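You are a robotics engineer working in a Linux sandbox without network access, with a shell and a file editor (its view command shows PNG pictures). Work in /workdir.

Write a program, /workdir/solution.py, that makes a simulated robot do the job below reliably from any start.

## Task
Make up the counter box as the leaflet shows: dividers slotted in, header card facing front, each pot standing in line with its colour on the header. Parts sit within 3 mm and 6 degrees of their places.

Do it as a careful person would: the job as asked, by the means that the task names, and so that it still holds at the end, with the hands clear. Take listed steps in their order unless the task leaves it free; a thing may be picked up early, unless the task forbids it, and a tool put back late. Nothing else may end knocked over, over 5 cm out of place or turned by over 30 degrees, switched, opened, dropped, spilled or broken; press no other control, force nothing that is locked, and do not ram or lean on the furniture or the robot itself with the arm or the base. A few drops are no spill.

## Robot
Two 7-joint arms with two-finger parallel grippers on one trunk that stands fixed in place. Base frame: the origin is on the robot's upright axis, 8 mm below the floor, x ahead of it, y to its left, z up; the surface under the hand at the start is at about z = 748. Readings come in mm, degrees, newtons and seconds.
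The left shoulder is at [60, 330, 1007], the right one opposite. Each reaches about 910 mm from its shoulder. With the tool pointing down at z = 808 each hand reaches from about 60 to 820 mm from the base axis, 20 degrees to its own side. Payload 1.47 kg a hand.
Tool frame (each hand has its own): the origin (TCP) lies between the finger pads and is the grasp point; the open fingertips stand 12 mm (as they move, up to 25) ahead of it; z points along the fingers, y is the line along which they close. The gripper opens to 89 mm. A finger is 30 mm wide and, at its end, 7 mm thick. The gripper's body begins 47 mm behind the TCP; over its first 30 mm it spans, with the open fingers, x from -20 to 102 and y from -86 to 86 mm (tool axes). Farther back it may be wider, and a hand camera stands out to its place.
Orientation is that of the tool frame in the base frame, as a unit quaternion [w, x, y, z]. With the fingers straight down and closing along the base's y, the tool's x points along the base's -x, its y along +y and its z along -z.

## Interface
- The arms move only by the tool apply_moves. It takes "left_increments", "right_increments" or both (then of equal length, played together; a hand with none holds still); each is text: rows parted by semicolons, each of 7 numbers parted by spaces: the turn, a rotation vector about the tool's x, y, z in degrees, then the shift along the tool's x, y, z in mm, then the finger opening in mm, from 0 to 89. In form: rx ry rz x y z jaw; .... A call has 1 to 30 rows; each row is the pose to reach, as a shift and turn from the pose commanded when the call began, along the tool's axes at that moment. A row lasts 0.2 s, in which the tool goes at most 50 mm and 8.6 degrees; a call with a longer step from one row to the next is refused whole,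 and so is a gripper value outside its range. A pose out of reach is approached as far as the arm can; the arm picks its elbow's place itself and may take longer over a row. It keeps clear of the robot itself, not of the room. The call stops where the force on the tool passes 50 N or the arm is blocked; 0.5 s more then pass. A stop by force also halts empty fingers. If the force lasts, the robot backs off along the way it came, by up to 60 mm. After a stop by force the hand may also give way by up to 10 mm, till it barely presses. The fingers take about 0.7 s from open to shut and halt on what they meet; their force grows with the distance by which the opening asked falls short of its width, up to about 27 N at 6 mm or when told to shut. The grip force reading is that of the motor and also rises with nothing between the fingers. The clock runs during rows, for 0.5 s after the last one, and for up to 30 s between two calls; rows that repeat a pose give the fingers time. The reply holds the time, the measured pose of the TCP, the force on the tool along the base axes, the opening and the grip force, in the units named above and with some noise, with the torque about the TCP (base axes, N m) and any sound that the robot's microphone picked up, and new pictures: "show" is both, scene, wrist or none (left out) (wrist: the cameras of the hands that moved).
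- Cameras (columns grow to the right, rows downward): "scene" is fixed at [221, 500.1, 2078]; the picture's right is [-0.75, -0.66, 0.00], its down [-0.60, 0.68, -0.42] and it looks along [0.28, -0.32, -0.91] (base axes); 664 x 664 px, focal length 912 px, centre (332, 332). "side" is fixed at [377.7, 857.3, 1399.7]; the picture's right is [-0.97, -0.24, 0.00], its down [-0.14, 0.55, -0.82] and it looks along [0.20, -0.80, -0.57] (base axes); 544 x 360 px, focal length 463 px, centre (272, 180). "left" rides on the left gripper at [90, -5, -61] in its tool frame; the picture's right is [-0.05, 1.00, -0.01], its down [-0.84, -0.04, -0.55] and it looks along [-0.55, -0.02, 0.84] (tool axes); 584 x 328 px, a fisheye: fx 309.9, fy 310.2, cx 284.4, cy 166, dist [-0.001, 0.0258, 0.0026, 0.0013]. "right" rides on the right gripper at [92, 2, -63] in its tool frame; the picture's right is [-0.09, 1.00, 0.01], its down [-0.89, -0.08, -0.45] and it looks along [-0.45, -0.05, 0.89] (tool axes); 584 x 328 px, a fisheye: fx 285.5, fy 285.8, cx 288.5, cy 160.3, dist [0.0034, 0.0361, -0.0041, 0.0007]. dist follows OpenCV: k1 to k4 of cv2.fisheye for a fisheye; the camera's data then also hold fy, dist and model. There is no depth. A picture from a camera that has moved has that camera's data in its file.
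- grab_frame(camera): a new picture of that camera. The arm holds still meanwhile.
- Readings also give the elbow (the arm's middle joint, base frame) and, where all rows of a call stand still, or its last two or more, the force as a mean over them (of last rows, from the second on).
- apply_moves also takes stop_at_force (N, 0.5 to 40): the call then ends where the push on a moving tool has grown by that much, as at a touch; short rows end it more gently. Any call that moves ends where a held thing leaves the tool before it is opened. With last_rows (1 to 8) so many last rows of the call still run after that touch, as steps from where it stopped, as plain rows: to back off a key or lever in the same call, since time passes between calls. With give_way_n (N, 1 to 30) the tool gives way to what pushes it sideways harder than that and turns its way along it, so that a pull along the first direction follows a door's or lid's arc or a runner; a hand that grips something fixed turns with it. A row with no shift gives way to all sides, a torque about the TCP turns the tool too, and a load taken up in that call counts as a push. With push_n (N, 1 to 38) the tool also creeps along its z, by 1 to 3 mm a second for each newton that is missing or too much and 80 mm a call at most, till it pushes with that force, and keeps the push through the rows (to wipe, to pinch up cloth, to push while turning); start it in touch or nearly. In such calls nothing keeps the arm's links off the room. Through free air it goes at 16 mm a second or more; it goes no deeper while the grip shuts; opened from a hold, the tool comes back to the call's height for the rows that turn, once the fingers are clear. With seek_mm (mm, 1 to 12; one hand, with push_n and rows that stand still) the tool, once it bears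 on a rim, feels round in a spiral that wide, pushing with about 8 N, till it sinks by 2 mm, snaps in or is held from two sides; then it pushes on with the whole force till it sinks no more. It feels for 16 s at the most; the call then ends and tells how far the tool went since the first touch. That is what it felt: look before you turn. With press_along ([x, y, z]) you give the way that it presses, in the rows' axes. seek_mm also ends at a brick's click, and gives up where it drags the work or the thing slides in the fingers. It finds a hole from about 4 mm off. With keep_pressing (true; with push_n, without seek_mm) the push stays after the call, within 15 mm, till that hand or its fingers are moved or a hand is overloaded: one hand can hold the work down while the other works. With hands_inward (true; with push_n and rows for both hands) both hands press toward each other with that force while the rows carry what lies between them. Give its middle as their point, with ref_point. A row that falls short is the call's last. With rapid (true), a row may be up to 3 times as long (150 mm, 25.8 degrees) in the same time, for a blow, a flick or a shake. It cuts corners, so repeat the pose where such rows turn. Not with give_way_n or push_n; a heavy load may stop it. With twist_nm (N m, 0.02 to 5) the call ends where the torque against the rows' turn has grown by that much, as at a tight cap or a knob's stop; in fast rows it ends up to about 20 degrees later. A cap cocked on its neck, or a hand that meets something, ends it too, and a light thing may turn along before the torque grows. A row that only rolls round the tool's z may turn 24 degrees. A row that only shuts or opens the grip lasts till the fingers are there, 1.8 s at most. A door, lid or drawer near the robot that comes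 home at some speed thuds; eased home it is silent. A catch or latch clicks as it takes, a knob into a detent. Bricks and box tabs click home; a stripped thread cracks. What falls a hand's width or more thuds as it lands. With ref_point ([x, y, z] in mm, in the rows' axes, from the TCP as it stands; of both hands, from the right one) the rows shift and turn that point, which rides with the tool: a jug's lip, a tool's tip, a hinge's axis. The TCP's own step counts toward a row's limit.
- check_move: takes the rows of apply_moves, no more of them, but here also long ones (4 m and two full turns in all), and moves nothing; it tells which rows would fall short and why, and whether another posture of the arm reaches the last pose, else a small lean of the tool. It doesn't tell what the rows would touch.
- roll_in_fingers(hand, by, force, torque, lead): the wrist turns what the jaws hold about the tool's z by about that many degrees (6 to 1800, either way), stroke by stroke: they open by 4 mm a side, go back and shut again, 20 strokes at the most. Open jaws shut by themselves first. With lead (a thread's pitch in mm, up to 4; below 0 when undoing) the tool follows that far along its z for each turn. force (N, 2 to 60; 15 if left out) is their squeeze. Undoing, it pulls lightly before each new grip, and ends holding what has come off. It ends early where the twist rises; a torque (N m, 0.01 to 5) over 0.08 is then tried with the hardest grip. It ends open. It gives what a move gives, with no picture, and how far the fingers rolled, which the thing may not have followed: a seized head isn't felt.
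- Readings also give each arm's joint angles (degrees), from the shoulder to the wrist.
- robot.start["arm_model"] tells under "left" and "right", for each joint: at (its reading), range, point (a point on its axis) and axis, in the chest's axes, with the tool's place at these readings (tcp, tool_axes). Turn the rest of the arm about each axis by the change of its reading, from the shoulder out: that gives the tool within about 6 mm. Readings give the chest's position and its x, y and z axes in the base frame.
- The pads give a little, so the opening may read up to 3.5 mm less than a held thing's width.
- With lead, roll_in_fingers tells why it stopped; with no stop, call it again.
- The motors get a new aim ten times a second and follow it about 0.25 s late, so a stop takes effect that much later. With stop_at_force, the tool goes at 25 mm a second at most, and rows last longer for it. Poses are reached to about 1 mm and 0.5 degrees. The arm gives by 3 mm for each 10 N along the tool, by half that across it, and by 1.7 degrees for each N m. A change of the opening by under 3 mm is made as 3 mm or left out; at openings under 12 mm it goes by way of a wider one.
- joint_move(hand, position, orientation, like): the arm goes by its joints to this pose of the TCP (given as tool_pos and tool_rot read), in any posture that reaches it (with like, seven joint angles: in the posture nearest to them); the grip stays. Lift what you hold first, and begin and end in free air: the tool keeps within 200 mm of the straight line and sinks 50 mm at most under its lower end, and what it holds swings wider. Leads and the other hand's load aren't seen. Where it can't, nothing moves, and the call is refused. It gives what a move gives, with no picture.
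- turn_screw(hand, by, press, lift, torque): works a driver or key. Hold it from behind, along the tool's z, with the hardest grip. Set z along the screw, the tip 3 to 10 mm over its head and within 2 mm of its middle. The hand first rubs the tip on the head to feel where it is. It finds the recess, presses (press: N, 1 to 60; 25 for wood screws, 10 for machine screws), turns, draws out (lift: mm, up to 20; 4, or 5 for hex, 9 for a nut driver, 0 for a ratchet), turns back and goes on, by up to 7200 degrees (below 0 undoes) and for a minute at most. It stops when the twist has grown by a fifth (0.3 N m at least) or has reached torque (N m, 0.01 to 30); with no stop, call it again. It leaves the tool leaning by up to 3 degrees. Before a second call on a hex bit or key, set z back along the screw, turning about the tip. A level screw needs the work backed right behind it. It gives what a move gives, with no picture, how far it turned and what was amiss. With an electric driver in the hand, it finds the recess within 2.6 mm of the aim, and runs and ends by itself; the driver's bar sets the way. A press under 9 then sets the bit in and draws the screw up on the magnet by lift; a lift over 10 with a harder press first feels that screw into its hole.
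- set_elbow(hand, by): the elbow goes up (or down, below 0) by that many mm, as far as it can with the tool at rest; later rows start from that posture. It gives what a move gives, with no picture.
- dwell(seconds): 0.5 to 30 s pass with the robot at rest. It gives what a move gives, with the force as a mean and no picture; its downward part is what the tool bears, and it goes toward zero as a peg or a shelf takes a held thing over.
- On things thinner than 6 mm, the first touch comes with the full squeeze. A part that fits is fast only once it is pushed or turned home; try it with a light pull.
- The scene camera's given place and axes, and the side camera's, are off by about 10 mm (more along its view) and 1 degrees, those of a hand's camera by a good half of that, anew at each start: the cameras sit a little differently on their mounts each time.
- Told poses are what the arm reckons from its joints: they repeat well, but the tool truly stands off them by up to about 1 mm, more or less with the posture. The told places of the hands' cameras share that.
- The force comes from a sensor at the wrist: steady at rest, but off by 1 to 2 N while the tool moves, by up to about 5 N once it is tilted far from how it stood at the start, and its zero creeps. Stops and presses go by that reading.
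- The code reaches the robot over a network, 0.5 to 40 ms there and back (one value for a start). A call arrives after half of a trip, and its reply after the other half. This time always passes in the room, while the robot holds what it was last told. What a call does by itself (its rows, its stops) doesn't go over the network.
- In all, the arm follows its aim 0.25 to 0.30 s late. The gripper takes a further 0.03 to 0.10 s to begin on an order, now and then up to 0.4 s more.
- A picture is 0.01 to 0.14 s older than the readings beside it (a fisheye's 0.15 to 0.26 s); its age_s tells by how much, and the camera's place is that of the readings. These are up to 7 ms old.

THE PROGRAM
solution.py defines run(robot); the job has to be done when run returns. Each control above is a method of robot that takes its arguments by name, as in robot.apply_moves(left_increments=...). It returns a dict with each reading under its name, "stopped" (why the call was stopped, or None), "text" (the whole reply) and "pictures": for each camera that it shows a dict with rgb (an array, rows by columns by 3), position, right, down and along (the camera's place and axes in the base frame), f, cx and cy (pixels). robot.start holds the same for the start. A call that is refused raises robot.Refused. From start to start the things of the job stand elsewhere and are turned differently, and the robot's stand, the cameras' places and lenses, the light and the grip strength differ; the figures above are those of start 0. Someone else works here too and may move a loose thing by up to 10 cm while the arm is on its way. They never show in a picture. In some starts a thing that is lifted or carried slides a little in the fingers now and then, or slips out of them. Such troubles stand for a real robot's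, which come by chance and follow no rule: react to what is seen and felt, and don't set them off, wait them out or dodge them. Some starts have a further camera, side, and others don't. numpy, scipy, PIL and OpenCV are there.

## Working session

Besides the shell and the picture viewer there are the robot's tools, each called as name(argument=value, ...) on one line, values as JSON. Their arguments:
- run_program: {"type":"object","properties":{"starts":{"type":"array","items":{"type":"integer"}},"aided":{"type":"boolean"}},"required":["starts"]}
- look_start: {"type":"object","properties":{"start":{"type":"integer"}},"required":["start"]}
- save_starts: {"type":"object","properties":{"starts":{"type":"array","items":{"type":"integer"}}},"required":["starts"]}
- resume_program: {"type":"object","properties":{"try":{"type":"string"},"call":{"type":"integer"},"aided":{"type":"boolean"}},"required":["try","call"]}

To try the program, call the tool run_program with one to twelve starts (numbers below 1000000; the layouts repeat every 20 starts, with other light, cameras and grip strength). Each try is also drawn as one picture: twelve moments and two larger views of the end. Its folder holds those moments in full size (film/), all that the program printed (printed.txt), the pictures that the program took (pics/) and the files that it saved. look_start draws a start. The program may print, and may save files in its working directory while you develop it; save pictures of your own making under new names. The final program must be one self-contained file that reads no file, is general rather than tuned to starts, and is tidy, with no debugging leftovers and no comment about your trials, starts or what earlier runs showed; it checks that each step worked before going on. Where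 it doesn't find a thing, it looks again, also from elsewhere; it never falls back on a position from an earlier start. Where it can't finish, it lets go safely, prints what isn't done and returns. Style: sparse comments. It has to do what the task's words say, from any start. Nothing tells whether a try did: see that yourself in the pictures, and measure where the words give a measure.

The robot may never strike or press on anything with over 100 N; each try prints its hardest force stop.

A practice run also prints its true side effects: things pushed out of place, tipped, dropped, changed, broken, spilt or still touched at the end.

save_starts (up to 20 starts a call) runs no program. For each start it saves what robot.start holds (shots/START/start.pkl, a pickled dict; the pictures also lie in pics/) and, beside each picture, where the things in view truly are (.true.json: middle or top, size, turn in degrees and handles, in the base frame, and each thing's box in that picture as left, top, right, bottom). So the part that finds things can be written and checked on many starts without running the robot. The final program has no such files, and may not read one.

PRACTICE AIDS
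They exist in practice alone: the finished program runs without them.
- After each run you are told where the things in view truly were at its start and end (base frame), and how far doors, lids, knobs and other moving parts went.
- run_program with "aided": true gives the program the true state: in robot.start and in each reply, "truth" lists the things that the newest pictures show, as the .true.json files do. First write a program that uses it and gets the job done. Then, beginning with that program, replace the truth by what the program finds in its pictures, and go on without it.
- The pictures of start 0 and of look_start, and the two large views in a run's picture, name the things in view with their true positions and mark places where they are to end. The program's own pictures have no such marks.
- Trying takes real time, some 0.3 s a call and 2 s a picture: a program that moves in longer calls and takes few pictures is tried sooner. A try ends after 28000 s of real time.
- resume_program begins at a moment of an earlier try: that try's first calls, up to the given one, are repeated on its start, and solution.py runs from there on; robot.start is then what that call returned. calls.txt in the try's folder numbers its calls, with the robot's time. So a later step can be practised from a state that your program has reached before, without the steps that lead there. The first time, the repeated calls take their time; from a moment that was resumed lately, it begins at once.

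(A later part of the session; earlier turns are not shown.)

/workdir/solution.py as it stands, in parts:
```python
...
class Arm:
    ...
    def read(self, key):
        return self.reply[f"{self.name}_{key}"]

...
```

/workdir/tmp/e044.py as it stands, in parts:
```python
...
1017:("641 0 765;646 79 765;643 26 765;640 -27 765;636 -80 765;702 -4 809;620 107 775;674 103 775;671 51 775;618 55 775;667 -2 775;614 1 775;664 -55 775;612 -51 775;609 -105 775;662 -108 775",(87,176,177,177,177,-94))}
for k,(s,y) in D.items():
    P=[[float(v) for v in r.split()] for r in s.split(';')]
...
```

run_program(starts=[1018,1019,1020,1021,1022,1023,1024,1025,1026,1027])

```text
start 1018: the program ran to its end; ended at 990 s after 681 calls; force stops 0; side effects: none; picture: runs/045_start1018/film.png
truly, at the start (base frame, mm): long divider middle [759.0, -47.0, 770.0], turned 82.0 degrees; short divider middle [759.0, -251.0, 770.0], turned 179.0 degrees; short divider middle [759.0, -287.0, 770.0], turned 179.0 degrees; short divider middle [758.0, -323.0, 770.0], turned 179.0 degrees; short divider middle [757.0, -359.0, 770.0], turned 179.0 degrees; header card middle [843.0, 102.0, 813.0], turned -70.0 degrees; red bolt pot middle [679.0, 294.0, 774.0], turned -85.0 degrees; red bolt pot middle [662.0, -222.0, 774.0], turned -25.0 degrees; gold bolt pot middle [501.0, -144.0, 774.0], turned -63.0 degrees; gold bolt pot middle [523.0, 144.0, 774.0], turned 5.0 degrees; green bolt pot middle [589.0, 209.0, 774.0], turned -77.0 degrees; green bolt pot middle [767.0, 270.0, 774.0], turned 113.0 degrees; blue bolt pot middle [630.0, -327.0, 774.0], turned 96.0 degrees; blue bolt pot middle [666.0, 199.0, 774.0], turned 153.0 degrees; purple bolt pot middle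 [752.0, 169.0, 774.0], turned -156.0 degrees; purple bolt pot middle [446.0, -247.0, 774.0], turned -103.0 degrees
truly, at the end (base frame, mm): long divider middle [629.0, -28.0, 771.0], turned 85.0 degrees; short divider middle [636.0, 51.0, 771.0], turned 175.0 degrees; short divider middle [631.0, -2.0, 771.0], turned 175.0 degrees; short divider middle [626.0, -54.0, 771.0], turned 175.0 degrees; short divider middle [621.0, -107.0, 771.0], turned 175.0 degrees; header card middle [689.0, -33.0, 814.0], turned -95.0 degrees; red bolt pot middle [613.0, 80.0, 781.0], turned -57.0 degrees; red bolt pot middle [666.0, 76.0, 781.0], turned 35.0 degrees; gold bolt pot middle [659.0, 23.0, 781.0], turned -63.0 degrees; gold bolt pot middle [608.0, 27.0, 781.0], turned 5.0 degrees; green bolt pot middle [656.0, -30.0, 781.0], turned -47.0 degrees; green bolt pot middle [603.0, -24.0, 781.0], turned 84.0 degrees; blue bolt pot middle [650.0, -84.0, 781.0], turned 96.0 degrees; blue bolt pot middle [597.0, -79.0, 781.0], turned 153.0 degrees; purple bolt pot middle [592.0, -131.0, 781.0], turned 175.0 degrees; purple bolt pot middle [645.0, -136.0, 781.0], turned -42.0 degrees
Trying again: the red pot slipped out of the fingers.
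Trying again: the purple pot slipped out of the fingers.
Trying again: the red pot slipped out of the fingers.
The counter box is made up.

start 1019: the program ran to its end; ended at 598 s after 451 calls; force stops 0; side effects: none; picture: runs/045_start1019/film.png
truly, at the start (base frame, mm): long divider middle [744.0, 124.0, 774.0], turned 108.0 degrees; short divider middle [745.0, -77.0, 774.0], turned -175.0 degrees; short divider middle [748.0, -113.0, 774.0], turned -175.0 degrees; short divider middle [751.0, -149.0, 774.0], turned 5.0 degrees; short divider middle [755.0, -185.0, 774.0], turned -175.0 degrees; header card middle [768.0, 374.0, 818.0], turned -90.0 degrees; red bolt pot middle [595.0, 381.0, 778.0], turned -67.0 degrees; red bolt pot middle [653.0, -84.0, 778.0], turned -55.0 degrees; gold bolt pot middle [493.0, -104.0, 778.0], turned -31.0 degrees; gold bolt pot middle [433.0, 311.0, 778.0], turned 33.0 degrees; green bolt pot middle [447.0, 217.0, 778.0], turned 53.0 degrees; green bolt pot middle [687.0, 408.0, 778.0], turned 95.0 degrees; blue bolt pot middle [646.0, -182.0, 778.0], turned 161.0 degrees; blue bolt pot middle [516.0, 308.0, 778.0], turned -147.0 degrees; purple bolt pot middle [687.0, 339.0, 778.0], turned -136.0 degrees; purple bolt pot middle [589.0, -118.0, 778.0], turned -116.0 degrees
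truly, at the end (base frame, mm): long divider middle [602.0, 109.0, 775.0], turned 95.0 degrees; short divider middle [595.0, 189.0, 775.0], turned -175.0 degrees; short divider middle [600.0, 136.0, 775.0], turned -175.0 degrees; short divider middle [604.0, 83.0, 775.0], turned 5.0 degrees; short divider middle [608.0, 30.0, 775.0], turned -175.0 degrees; header card middle [663.0, 115.0, 819.0], turned -85.0 degrees; red bolt pot middle [567.0, 213.0, 785.0], turned -112.0 degrees; red bolt pot middle [621.0, 216.0, 785.0], turned 5.0 degrees; gold bolt pot middle [625.0, 164.0, 785.0], turned 29.0 degrees; gold bolt pot middle [571.0, 161.0, 785.0], turned -12.0 degrees; green bolt pot middle [628.0, 112.0, 785.0], turned 112.0 degrees; green bolt pot middle [577.0, 107.0, 785.0], turned 95.0 degrees; blue bolt pot middle [633.0, 58.0, 785.0], turned 161.0 degrees; blue bolt pot middle [581.0, 54.0, 785.0], turned 168.0 degrees; purple bolt pot middle [585.0, 1.0, 785.0], turned -136.0 degrees; purple bolt pot middle [637.0, 5.0, 785.0], turned -56.0 degrees
The counter box is made up.

start 1020: the program ran to its end; ended at 587 s after 443 calls; force stops 0; side effects: none; picture: runs/045_start1020/film.png
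truly, at the start (base frame, mm): long divider middle [744.0, 78.0, 773.0], turned 95.0 degrees; short divider middle [727.0, -124.0, 773.0], turned -180.0 degrees; short divider middle [727.0, -160.0, 773.0], turned -180.0 degrees; short divider middle [727.0, -196.0, 773.0], turned -180.0 degrees; short divider middle [727.0, -232.0, 773.0], turned 180.0 degrees; header card middle [815.0, 257.0, 817.0], turned -106.0 degrees; red bolt pot middle [672.0, 351.0, 777.0], turned -114.0 degrees; red bolt pot middle [629.0, -125.0, 777.0], turned -72.0 degrees; gold bolt pot middle [464.0, -139.0, 777.0], turned -39.0 degrees; gold bolt pot middle [503.0, 254.0, 777.0], turned 1.0 degrees; green bolt pot middle [587.0, 354.0, 777.0], turned 60.0 degrees; green bolt pot middle [679.0, 426.0, 777.0], turned 136.0 degrees; blue bolt pot middle [623.0, -215.0, 777.0], turned 116.0 degrees; blue bolt pot middle [651.0, 275.0, 777.0], turned 168.0 degrees; purple bolt pot middle [731.0, 248.0, 777.0], turned -164.0 degrees; purple bolt pot middle [550.0, -220.0, 777.0], turned -108.0 degrees
truly, at the end (base frame, mm): long divider middle [612.0, 85.0, 774.0], turned 86.0 degrees; short divider middle [618.0, 164.0, 774.0], turned 176.0 degrees; short divider middle [614.0, 111.0, 774.0], turned 176.0 degrees; short divider middle [610.0, 58.0, 774.0], turned 176.0 degrees; short divider middle [607.0, 5.0, 774.0], turned 176.0 degrees; header card middle [672.0, 80.0, 818.0], turned -94.0 degrees; red bolt pot middle [646.0, 189.0, 784.0], turned -54.0 degrees; red bolt pot middle [593.0, 193.0, 784.0], turned -117.0 degrees; gold bolt pot middle [643.0, 135.0, 784.0], turned 6.0 degrees; gold bolt pot middle [590.0, 140.0, 784.0], turned -30.0 degrees; green bolt pot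 middle [639.0, 83.0, 784.0], turned 0.0 degrees; green bolt pot middle [586.0, 87.0, 784.0], turned 91.0 degrees; blue bolt pot middle [635.0, 29.0, 784.0], turned 116.0 degrees; blue bolt pot middle [581.0, 34.0, 784.0], turned 168.0 degrees; purple bolt pot middle [578.0, -19.0, 784.0], turned -164.0 degrees; purple bolt pot middle [631.0, -24.0, 784.0], turned -48.0 degrees
The counter box is made up.

start 1021: the program ran to its end; ended at 701 s after 523 calls; force stops 0; side effects: none; picture: runs/045_start1021/film.png
truly, at the start (base frame, mm): long divider middle [748.0, 15.0, 764.0], turned 91.0 degrees; short divider middle [736.0, -184.0, 764.0], turned -170.0 degrees; short divider middle [742.0, -219.0, 764.0], turned -170.0 degrees; short divider middle [748.0, -255.0, 764.0], turned -170.0 degrees; short divider middle [755.0, -290.0, 764.0], turned -170.0 degrees; header card middle [822.0, 204.0, 808.0], turned -94.0 degrees; red bolt pot middle [673.0, 315.0, 768.0], turned -84.0 degrees; red bolt pot middle [645.0, -209.0, 768.0], turned -58.0 degrees; gold bolt pot middle [466.0, -109.0, 768.0], turned -26.0 degrees; gold bolt pot middle [603.0, 310.0, 768.0], turned 32.0 degrees; green bolt pot middle [460.0, 97.0, 768.0], turned 8.0 degrees; green bolt pot middle [741.0, 281.0, 768.0], turned -42.0 degrees; blue bolt pot middle [654.0, -304.0, 768.0], turned 103.0 degrees; blue bolt pot middle [558.0, 238.0, 768.0], turned 180.0 degrees; purple bolt pot middle [731.0, 205.0, 768.0], turned -174.0 degrees; purple bolt pot middle [542.0, -271.0, 768.0], turned -163.0 degrees
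truly, at the end (base frame, mm): long divider middle [625.0, 4.0, 765.0], turned 88.0 degrees; short divider middle [627.0, 83.0, 765.0], turned 178.0 degrees; short divider middle [625.0, 31.0, 765.0], turned 178.0 degrees; short divider middle [624.0, -23.0, 765.0], turned 178.0 degrees; short divider middle [622.0, -76.0, 765.0], turned 178.0 degrees; header card middle [685.0, 1.0, 809.0], turned -92.0 degrees; red bolt pot middle [602.0, 111.0, 775.0], turned -129.0 degrees; red bolt pot middle [655.0, 108.0, 775.0], turned 2.0 degrees; gold bolt pot middle [653.0, 55.0, 775.0], turned -26.0 degrees; gold bolt pot middle [600.0, 57.0, 775.0], turned 27.0 degrees; green bolt pot middle [651.0, 2.0, 775.0], turned 67.0 degrees; green bolt pot middle [598.0, 5.0, 775.0], turned -103.0 degrees; blue bolt pot middle [650.0, -50.0, 775.0], turned 102.0 degrees; blue bolt pot middle [597.0, -49.0, 775.0], turned 151.0 degrees; purple bolt pot middle [594.0, -101.0, 775.0], turned 126.0 degrees; purple bolt pot middle [648.0, -104.0, 775.0], turned -103.0 degrees
Trying again: the gold pot slipped out of the fingers.
The counter box is made up.

start 1022: the program ran to its end; ended at 579 s after 429 calls; force stops 0; side effects: none; picture: runs/045_start1022/film.png
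truly, at the start (base frame, mm): long divider middle [806.0, 72.0, 772.0], turned 89.0 degrees; short divider middle [762.0, -208.0, 772.0], turned -176.0 degrees; short divider middle [764.0, -244.0, 772.0], turned -176.0 degrees; short divider middle [767.0, -280.0, 772.0], turned -176.0 degrees; short divider middle [770.0, -316.0, 772.0], turned -176.0 degrees; header card middle [916.0, 146.0, 816.0], turned -118.0 degrees; red bolt pot middle [666.0, 276.0, 776.0], turned -100.0 degrees; red bolt pot middle [655.0, -193.0, 776.0], turned -42.0 degrees; gold bolt pot middle [499.0, -145.0, 776.0], turned -91.0 degrees; gold bolt pot middle [513.0, 296.0, 776.0], turned 36.0 degrees; green bolt pot middle [494.0, 163.0, 776.0], turned 27.0 degrees; green bolt pot middle [731.0, 340.0, 776.0], turned -66.0 degrees; blue bolt pot middle [552.0, -187.0, 776.0], turned 99.0 degrees; blue bolt pot middle [598.0, 240.0, 776.0], turned 155.0 degrees; purple bolt pot middle [745.0, 210.0, 776.0], turned -60.0 degrees; purple bolt pot middle [467.0, -224.0, 776.0], turned -86.0 degrees
truly, at the end (base frame, mm): long divider middle [644.0, 9.0, 773.0], turned 89.0 degrees; short divider middle [644.0, 89.0, 773.0], turned 179.0 degrees; short divider middle [644.0, 36.0, 773.0], turned 179.0 degrees; short divider middle [644.0, -17.0, 773.0], turned 179.0 degrees; short divider middle [642.0, -70.0, 773.0], turned 179.0 degrees; header card middle [704.0, 9.0, 816.0], turned -91.0 degrees; red bolt pot middle [618.0, 115.0, 783.0], turned -145.0 degrees; red bolt pot middle [672.0, 114.0, 783.0], turned 17.0 degrees; gold bolt pot middle [672.0, 61.0, 783.0], turned -31.0 degrees; gold bolt pot middle [618.0, 64.0, 783.0], turned 6.0 degrees; green bolt pot middle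 [670.0, 9.0, 783.0], turned 27.0 degrees; green bolt pot middle [617.0, 10.0, 783.0], turned -111.0 degrees; blue bolt pot middle [670.0, -44.0, 783.0], turned 159.0 degrees; blue bolt pot middle [616.0, -43.0, 783.0], turned 125.0 degrees; purple bolt pot middle [616.0, -96.0, 783.0], turned -105.0 degrees; purple bolt pot middle [669.0, -97.0, 783.0], turned -115.0 degrees
The counter box is made up.

start 1023: the program ran to its end; ended at 590 s after 429 calls; force stops 0; side effects: none; picture: runs/045_start1023/film.png
truly, at the start (base frame, mm): long divider middle [754.0, -6.0, 770.0], turned 79.0 degrees; short divider middle [735.0, -224.0, 770.0], turned -175.0 degrees; short divider middle [737.0, -259.0, 770.0], turned -175.0 degrees; short divider middle [740.0, -295.0, 770.0], turned -175.0 degrees; short divider middle [743.0, -331.0, 770.0], turned -175.0 degrees; header card middle [839.0, 210.0, 813.0], turned -99.0 degrees; red bolt pot middle [689.0, 271.0, 774.0], turned -88.0 degrees; red bolt pot middle [636.0, -206.0, 774.0], turned -42.0 degrees; gold bolt pot middle [511.0, -91.0, 774.0], turned -30.0 degrees; gold bolt pot middle [520.0, 258.0, 774.0], turned 4.0 degrees; green bolt pot middle [586.0, 233.0, 774.0], turned 38.0 degrees; green bolt pot middle [758.0, 299.0, 774.0], turned 102.0 degrees; blue bolt pot middle [633.0, -315.0, 774.0], turned 147.0 degrees; blue bolt pot middle [678.0, 202.0, 774.0], turned 166.0 degrees; purple bolt pot middle [750.0, 218.0, 774.0], turned 132.0 degrees; purple bolt pot middle [518.0, -190.0, 774.0], turned -91.0 degrees
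truly, at the end (base frame, mm): long divider middle [637.0, -8.0, 771.0], turned 86.0 degrees; short divider middle [642.0, 71.0, 771.0], turned 176.0 degrees; short divider middle [638.0, 18.0, 771.0], turned 176.0 degrees; short divider middle [635.0, -34.0, 771.0], turned 176.0 degrees; short divider middle [631.0, -87.0, 771.0], turned 176.0 degrees; header card middle [698.0, -12.0, 814.0], turned -94.0 degrees; red bolt pot middle [619.0, 100.0, 781.0], turned -133.0 degrees; red bolt pot middle [671.0, 96.0, 781.0], turned 18.0 degrees; gold bolt pot middle [668.0, 43.0, 781.0], turned -15.0 degrees; gold bolt pot middle [614.0, 47.0, 781.0], turned -55.0 degrees; green bolt pot middle [663.0, -9.0, 781.0], turned -22.0 degrees; green bolt pot middle [611.0, -5.0, 781.0], turned 57.0 degrees; blue bolt pot middle [660.0, -63.0, 781.0], turned 147.0 degrees; blue bolt pot middle [606.0, -59.0, 781.0], turned 166.0 degrees; purple bolt pot middle [603.0, -112.0, 781.0], turned 56.0 degrees; purple bolt pot middle [656.0, -116.0, 781.0], turned -30.0 degrees
The counter box is made up.

start 1024: the program ran to its end; ended at 584 s after 432 calls; force stops 0; side effects: none; picture: runs/045_start1024/film.png
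truly, at the start (base frame, mm): long divider middle [737.0, -149.0, 762.0], turned 75.0 degrees; short divider middle [742.0, -341.0, 762.0], turned 166.0 degrees; short divider middle [733.0, -375.0, 762.0], turned 166.0 degrees; short divider middle [724.0, -410.0, 762.0], turned 166.0 degrees; short divider middle [715.0, -445.0, 762.0], turned 166.0 degrees; header card middle [860.0, 37.0, 806.0], turned -70.0 degrees; red bolt pot middle [663.0, 178.0, 766.0], turned -92.0 degrees; red bolt pot middle [631.0, -318.0, 766.0], turned -76.0 degrees; gold bolt pot middle [425.0, -259.0, 766.0], turned -33.0 degrees; gold bolt pot middle [592.0, 200.0, 766.0], turned 47.0 degrees; green bolt pot middle [464.0, 73.0, 766.0], turned 135.0 degrees; green bolt pot middle [738.0, 197.0, 766.0], turned 88.0 degrees; blue bolt pot middle [622.0, -385.0, 766.0], turned 134.0 degrees; blue bolt pot middle [578.0, 120.0, 766.0], turned 139.0 degrees; purple bolt pot middle [752.0, 62.0, 766.0], turned -167.0 degrees; purple bolt pot middle [516.0, -384.0, 766.0], turned -113.0 degrees
truly, at the end (base frame, mm): long divider middle [616.0, -101.0, 763.0], turned 87.0 degrees; short divider middle [620.0, -21.0, 763.0], turned 177.0 degrees; short divider middle [617.0, -74.0, 763.0], turned 177.0 degrees; short divider middle [614.0, -127.0, 763.0], turned 177.0 degrees; short divider middle [611.0, -180.0, 763.0], turned 177.0 degrees; header card middle [676.0, -104.0, 806.0], turned -94.0 degrees; red bolt pot middle [595.0, 7.0, 773.0], turned -137.0 degrees; red bolt pot middle [649.0, 4.0, 773.0], turned -16.0 degrees; gold bolt pot middle [645.0, -49.0, 773.0], turned -33.0 degrees; gold bolt pot middle [592.0, -46.0, 773.0], turned 32.0 degrees; green bolt pot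 middle [642.0, -104.0, 773.0], turned -165.0 degrees; green bolt pot middle [590.0, -99.0, 773.0], turned 30.0 degrees; blue bolt pot middle [640.0, -155.0, 773.0], turned 134.0 degrees; blue bolt pot middle [588.0, -152.0, 773.0], turned 136.0 degrees; purple bolt pot middle [584.0, -206.0, 773.0], turned -152.0 degrees; purple bolt pot middle [636.0, -208.0, 773.0], turned -174.0 degrees
The counter box is made up.

start 1025: the program ran to its end; ended at 737 s after 522 calls; force stops 0; side effects: none; picture: runs/045_start1025/film.png
truly, at the start (base frame, mm): long divider middle [717.0, 37.0, 772.0], turned 109.0 degrees; short divider middle [753.0, -156.0, 772.0], turned 175.0 degrees; short divider middle [750.0, -192.0, 772.0], turned 175.0 degrees; short divider middle [747.0, -228.0, 772.0], turned 175.0 degrees; short divider middle [744.0, -263.0, 772.0], turned 175.0 degrees; header card middle [742.0, 229.0, 815.0], turned -77.0 degrees; red bolt pot middle [594.0, 327.0, 776.0], turned -99.0 degrees; red bolt pot middle [618.0, -179.0, 776.0], turned 117.0 degrees; gold bolt pot middle [419.0, -79.0, 776.0], turned -3.0 degrees; gold bolt pot middle [413.0, 260.0, 776.0], turned 2.0 degrees; green bolt pot middle [451.0, 98.0, 776.0], turned 84.0 degrees; green bolt pot middle [662.0, 303.0, 776.0], turned 121.0 degrees; blue bolt pot middle [635.0, -242.0, 776.0], turned 130.0 degrees; blue bolt pot middle [558.0, 265.0, 776.0], turned -170.0 degrees; purple bolt pot middle [667.0, 247.0, 776.0], turned -163.0 degrees; purple bolt pot middle [520.0, -200.0, 776.0], turned -126.0 degrees
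truly, at the end (base frame, mm): long divider middle [585.0, 24.0, 773.0], turned 94.0 degrees; short divider middle [580.0, 103.0, 773.0], turned -176.0 degrees; short divider middle [583.0, 50.0, 773.0], turned -176.0 degrees; short divider middle [587.0, -3.0, 773.0], turned -176.0 degrees; short divider middle [591.0, -56.0, 773.0], turned -176.0 degrees; header card middle [646.0, 27.0, 816.0], turned -86.0 degrees; red bolt pot middle [552.0, 128.0, 783.0], turned -144.0 degrees; red bolt pot middle [605.0, 131.0, 783.0], turned 177.0 degrees; gold bolt pot middle [610.0, 78.0, 783.0], turned 56.0 degrees; gold bolt pot middle [555.0, 75.0, 783.0], turned 1.0 degrees; green bolt pot middle [612.0, 25.0, 783.0], turned 84.0 degrees; green bolt pot middle [559.0, 22.0, 783.0], turned 167.0 degrees; blue bolt pot middle [616.0, -28.0, 783.0], turned -170.0 degrees; blue bolt pot middle [562.0, -32.0, 783.0], turned 160.0 degrees; purple bolt pot middle [567.0, -84.0, 783.0], turned -119.0 degrees; purple bolt pot middle [617.0, -81.0, 783.0], turned -157.0 degrees
Trying again: the green pot is not seen standing in its cell.
The counter box is made up.

start 1026: the program ran to its end; ended at 651 s after 483 calls; force stops 0; side effects: none; picture: runs/045_start1026/film.png
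truly, at the start (base frame, mm): long divider middle [725.0, -172.0, 769.0], turned 77.0 degrees; short divider middle [708.0, -391.0, 769.0], turned 172.0 degrees; short divider middle [704.0, -427.0, 769.0], turned 172.0 degrees; short divider middle [699.0, -463.0, 769.0], turned 172.0 degrees; short divider middle [694.0, -498.0, 769.0], turned 172.0 degrees; header card middle [842.0, 19.0, 812.0], turned -66.0 degrees; red bolt pot middle [662.0, 143.0, 773.0], turned -98.0 degrees; red bolt pot middle [600.0, -381.0, 773.0], turned -43.0 degrees; gold bolt pot middle [514.0, -368.0, 773.0], turned -6.0 degrees; gold bolt pot middle [438.0, 72.0, 773.0], turned 39.0 degrees; green bolt pot middle [516.0, 49.0, 773.0], turned 83.0 degrees; green bolt pot middle [726.0, 137.0, 773.0], turned 72.0 degrees; blue bolt pot middle [587.0, -444.0, 773.0], turned 120.0 degrees; blue bolt pot middle [568.0, 67.0, 773.0], turned -168.0 degrees; purple bolt pot middle [622.0, 56.0, 773.0], turned 72.0 degrees; purple bolt pot middle [509.0, -444.0, 773.0], turned -127.0 degrees
truly, at the end (base frame, mm): long divider middle [593.0, -161.0, 770.0], turned 85.0 degrees; short divider middle [599.0, -82.0, 770.0], turned 175.0 degrees; short divider middle [595.0, -135.0, 770.0], turned 175.0 degrees; short divider middle [590.0, -187.0, 770.0], turned 176.0 degrees; short divider middle [586.0, -240.0, 770.0], turned 175.0 degrees; header card middle [653.0, -167.0, 813.0], turned -95.0 degrees; red bolt pot middle [629.0, -57.0, 780.0], turned -158.0 degrees; red bolt pot middle [575.0, -52.0, 780.0], turned -88.0 degrees; gold bolt pot middle [571.0, -106.0, 780.0], turned -6.0 degrees; gold bolt pot middle [623.0, -110.0, 780.0], turned 39.0 degrees; green bolt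 pot middle [619.0, -163.0, 780.0], turned 23.0 degrees; green bolt pot middle [566.0, -159.0, 780.0], turned -17.0 degrees; blue bolt pot middle [561.0, -212.0, 780.0], turned 76.0 degrees; blue bolt pot middle [615.0, -216.0, 780.0], turned -168.0 degrees; purple bolt pot middle [558.0, -265.0, 780.0], turned 117.0 degrees; purple bolt pot middle [610.0, -268.0, 780.0], turned 173.0 degrees
Trying again: the red pot is not where it was.
The counter box is made up.

start 1027: the program ran to its end; ended at 615 s after 443 calls; force stops 0; side effects: none; picture: runs/045_start1027/film.png
truly, at the start (base frame, mm): long divider middle [749.0, -18.0, 767.0], turned 76.0 degrees; short divider middle [777.0, -198.0, 767.0], turned 163.0 degrees; short divider middle [767.0, -233.0, 767.0], turned 163.0 degrees; short divider middle [756.0, -267.0, 767.0], turned 163.0 degrees; short divider middle [746.0, -302.0, 767.0], turned 163.0 degrees; header card middle [827.0, 233.0, 810.0], turned -94.0 degrees; red bolt pot middle [620.0, 273.0, 771.0], turned -79.0 degrees; red bolt pot middle [648.0, -188.0, 771.0], turned -47.0 degrees; gold bolt pot middle [540.0, -183.0, 771.0], turned -60.0 degrees; gold bolt pot middle [421.0, 226.0, 771.0], turned 49.0 degrees; green bolt pot middle [476.0, 105.0, 771.0], turned -174.0 degrees; green bolt pot middle [606.0, 349.0, 771.0], turned 103.0 degrees; blue bolt pot middle [657.0, -281.0, 771.0], turned 142.0 degrees; blue bolt pot middle [615.0, 208.0, 771.0], turned 160.0 degrees; purple bolt pot middle [702.0, 232.0, 771.0], turned -139.0 degrees; purple bolt pot middle [600.0, -311.0, 771.0], turned -133.0 degrees
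truly, at the end (base frame, mm): long divider middle [607.0, 2.0, 768.0], turned 95.0 degrees; short divider middle [600.0, 81.0, 768.0], turned -175.0 degrees; short divider middle [605.0, 29.0, 768.0], turned -175.0 degrees; short divider middle [609.0, -24.0, 768.0], turned -175.0 degrees; short divider middle [614.0, -77.0, 768.0], turned -175.0 degrees; header card middle [667.0, 7.0, 811.0], turned -85.0 degrees; red bolt pot middle [571.0, 106.0, 778.0], turned -124.0 degrees; red bolt pot middle [625.0, 109.0, 778.0], turned 13.0 degrees; gold bolt pot middle [576.0, 52.0, 778.0], turned -60.0 degrees; gold bolt pot middle [628.0, 58.0, 778.0], turned 49.0 degrees; green bolt pot middle [633.0, 4.0, 778.0], turned -114.0 degrees; green bolt pot middle [581.0, 0.0, 778.0], turned 12.0 degrees; blue bolt pot middle [638.0, -48.0, 778.0], turned 142.0 degrees; blue bolt pot middle [586.0, -53.0, 778.0], turned 144.0 degrees; purple bolt pot middle [590.0, -106.0, 778.0], turned -124.0 degrees; purple bolt pot middle [644.0, -102.0, 778.0], turned 166.0 degrees
The counter box is made up.
```

```bash
cd /workdir && python - <<'E'
import re
s=open('tmp/e044.py').read()
new='''D={
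1018:("629 -28 771;636 51 771;631 -2 771;626 -54 771;621 -107 771;689 -33 814;613 80 781;666 76 781;659 23 781;608 27 781;656 -30 781;603 -24 781;650 -84 781;597 -79 781;592 -131 781;645 -136 781",(85,175,175,175,175,-95)),
1019:("602 109 775;595 189 775;600 136 775;604 83 775;608 30 775;663 115 819;567 213 785;621 216 785;625 164 785;571 161 785;628 112 785;577 107 785;633 58 785;581 54 785;585 1 785;637 5 785",(95,-175,-175,5,-175,-85)),
1020:("612 85 774;618 164 774;614 111 774;610 58 774;607 5 774;672 80 818;646 189 784;593 193 784;643 135 784;590 140 784;639 83 784;586 87 784;635 29 784;581 34 784;578 -19 784;631 -24 784",(86,176,176,176,176,-94)),
1021:("625 4 765;627 83 765;625 31 765;624 -23 765;622 -76 765;685 1 809;602 111 775;655 108 775;653 55 775;600 57 775;651 2 775;598 5 775;650 -50 775;597 -49 775;594 -101 775;648 -104 775",(88,178,178,178,178,-92)),
1022:("644 9 773;644 89 773;644 36 773;644 -17 773;642 -70 773;704 9 816;618 115 783;672 114 783;672 61 783;618 64 783;670 9 783;617 10 783;670 -44 783;616 -43 783;616 -96 783;669 -97 783",(89,179,179,179,179,-91)),
1023:("637 -8 771;642 71 771;638 18 771;635 -34 771;631 -87 771;698 -12 814;619 100 781;671 96 781;668 43 781;614 47 781;663 -9 781;611 -5 781;660 -63 781;606 -59 781;603 -112 781;656 -116 781",(86,176,176,176,176,-94)),
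1024:("616 -101 763;620 -21 763;617 -74 763;614 -127 763;611 -180 763;676 -104 806;595 7 773;649 4 773;645 -49 773;592 -46 773;642 -104 773;590 -99 773;640 -155 773;588 -152 773;584 -206 773;636 -208 773",(87,177,177,177,177,-94)),
1025:("585 24 773;580 103 773;583 50 773;587 -3 773;591 -56 773;646 27 816;552 128 783;605 131 783;610 78 783;555 75 783;612 25 783;559 22 783;616 -28 783;562 -32 783;567 -84 783;617 -81 783",(94,-176,-176,-176,-176,-86)),
1026:("593 -161 770;599 -82 770;595 -135 770;590 -187 770;586 -240 770;653 -167 813;629 -57 780;575 -52 780;571 -106 780;623 -110 780;619 -163 780;566 -159 780;561 -212 780;615 -216 780;558 -265 780;610 -268 780",(85,175,175,176,175,-95)),
1027:("607 2 768;600 81 768;605 29 768;609 -24 768;614 -77 768;667 7 811;571 106 778;625 109 778;576 52 778;628 58 778;633 4 778;581 0 778;638 -48 778;586 -53 778;590 -106 778;644 -102 778",(95,-175,-175,-175,-175,-85))}
'''
open('tmp/e045.py','w').write(s[:s.index('D={')]+new+s[s.index('for k,(s,y)'):])
E
python tmp/e045.py; cmp solution.py runs/045_start1027/solution.py && echo same
python - <<'E'
import cv2,glob,numpy as np
ims=[]
for d in sorted(glob.glob('/workdir/runs/045_start*')):
    im=cv2.imread(sorted(glob.glob(d+'/film/*'))[-1]); im=im[90:490,120:520].copy(); cv2.putText(im,d[-4:],(4,18),0,.6,(0,255,255),2); ims.append(im)
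ims+=[ims[0]*0]*2
cv2.imwrite('/workdir/tmp/a.png',np.vstack([np.hstack(ims[i:i+4]) for i in(0,4,8)]))
E
```

```text
1018 GOOD long 0.5 short 0.4 head 1.1 pot 1.7 pots 10 turn 0.4
1019 GOOD long 0.6 short 0.4 head 1.7 pot 1.9 pots 10 turn 0.3
1020 GOOD long 0.6 short 0.4 head 0.6 pot 1.2 pots 10 turn 0.0
1021 GOOD long 0.6 short 0.8 head 1.2 pot 1.2 pots 10 turn 0.2
1022 GOOD long 0.7 short 0.8 head 0.7 pot 1.8 pots 10 turn 0.3
1023 GOOD long 0.5 short 0.5 head 1.7 pot 1.8 pots 10 turn 0.0
1024 GOOD long 0.7 short 0.1 head 0.8 pot 2.0 pots 10 turn 0.8
1025 GOOD long 0.6 short 0.4 head 1.2 pot 2.2 pots 10 turn 0.0
1026 GOOD long 0.5 short 0.5 head 1.3 pot 1.4 pots 10 turn 0.7
1027 GOOD long 0.2 short 0.5 head 0.7 pot 1.7 pots 10 turn 0.1
same
```

View /workdir/tmp/a.png

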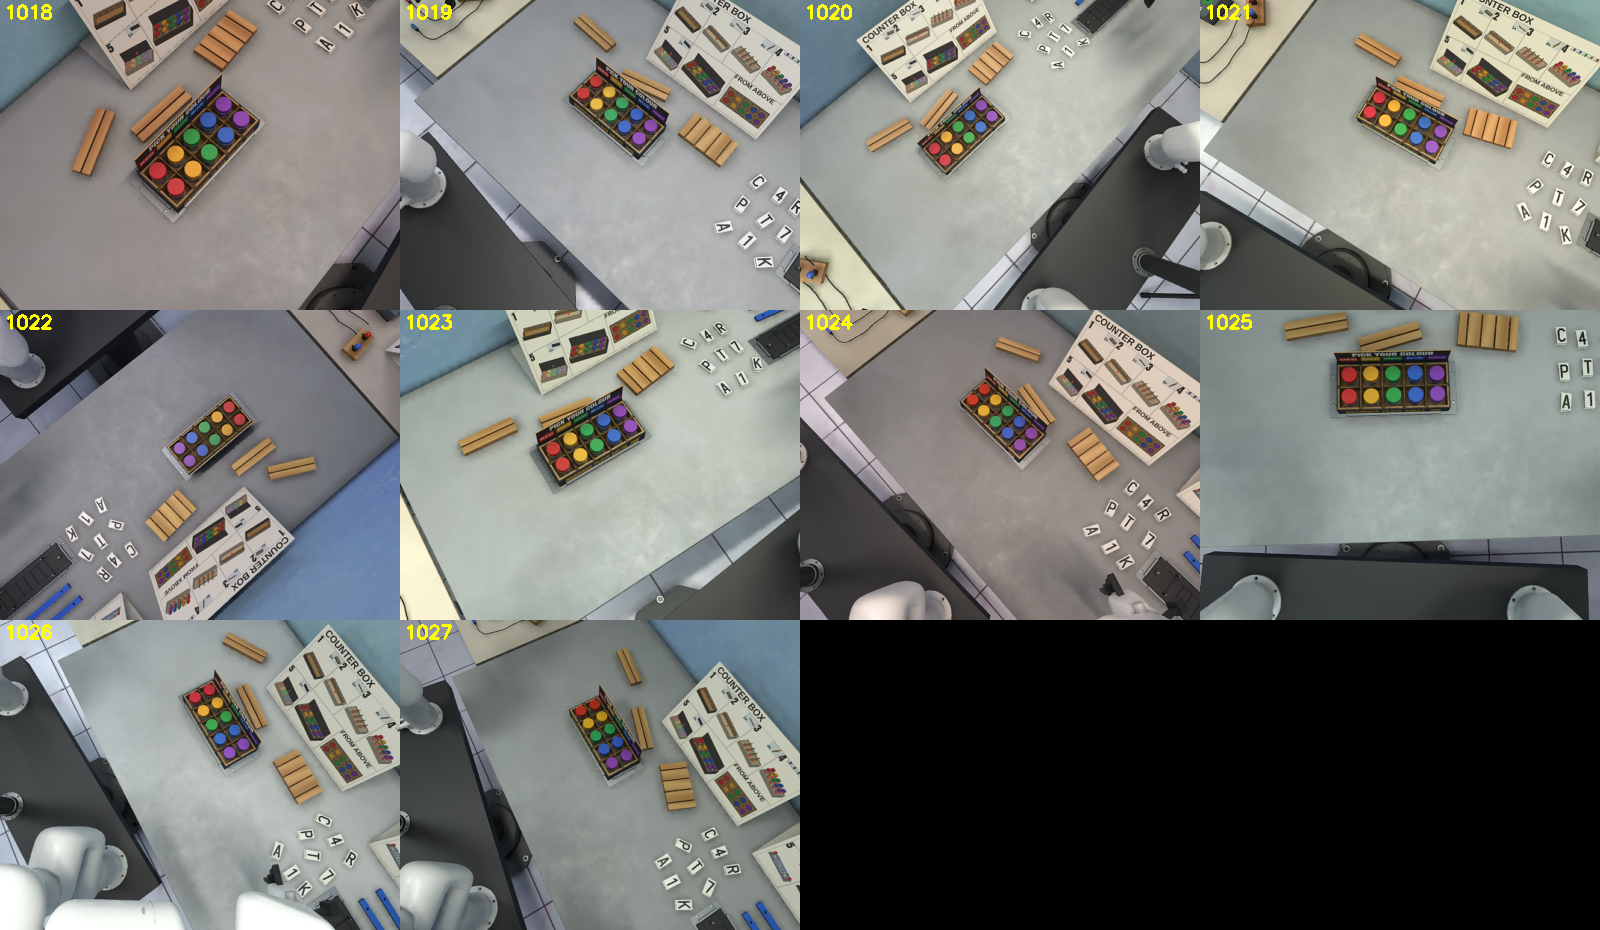

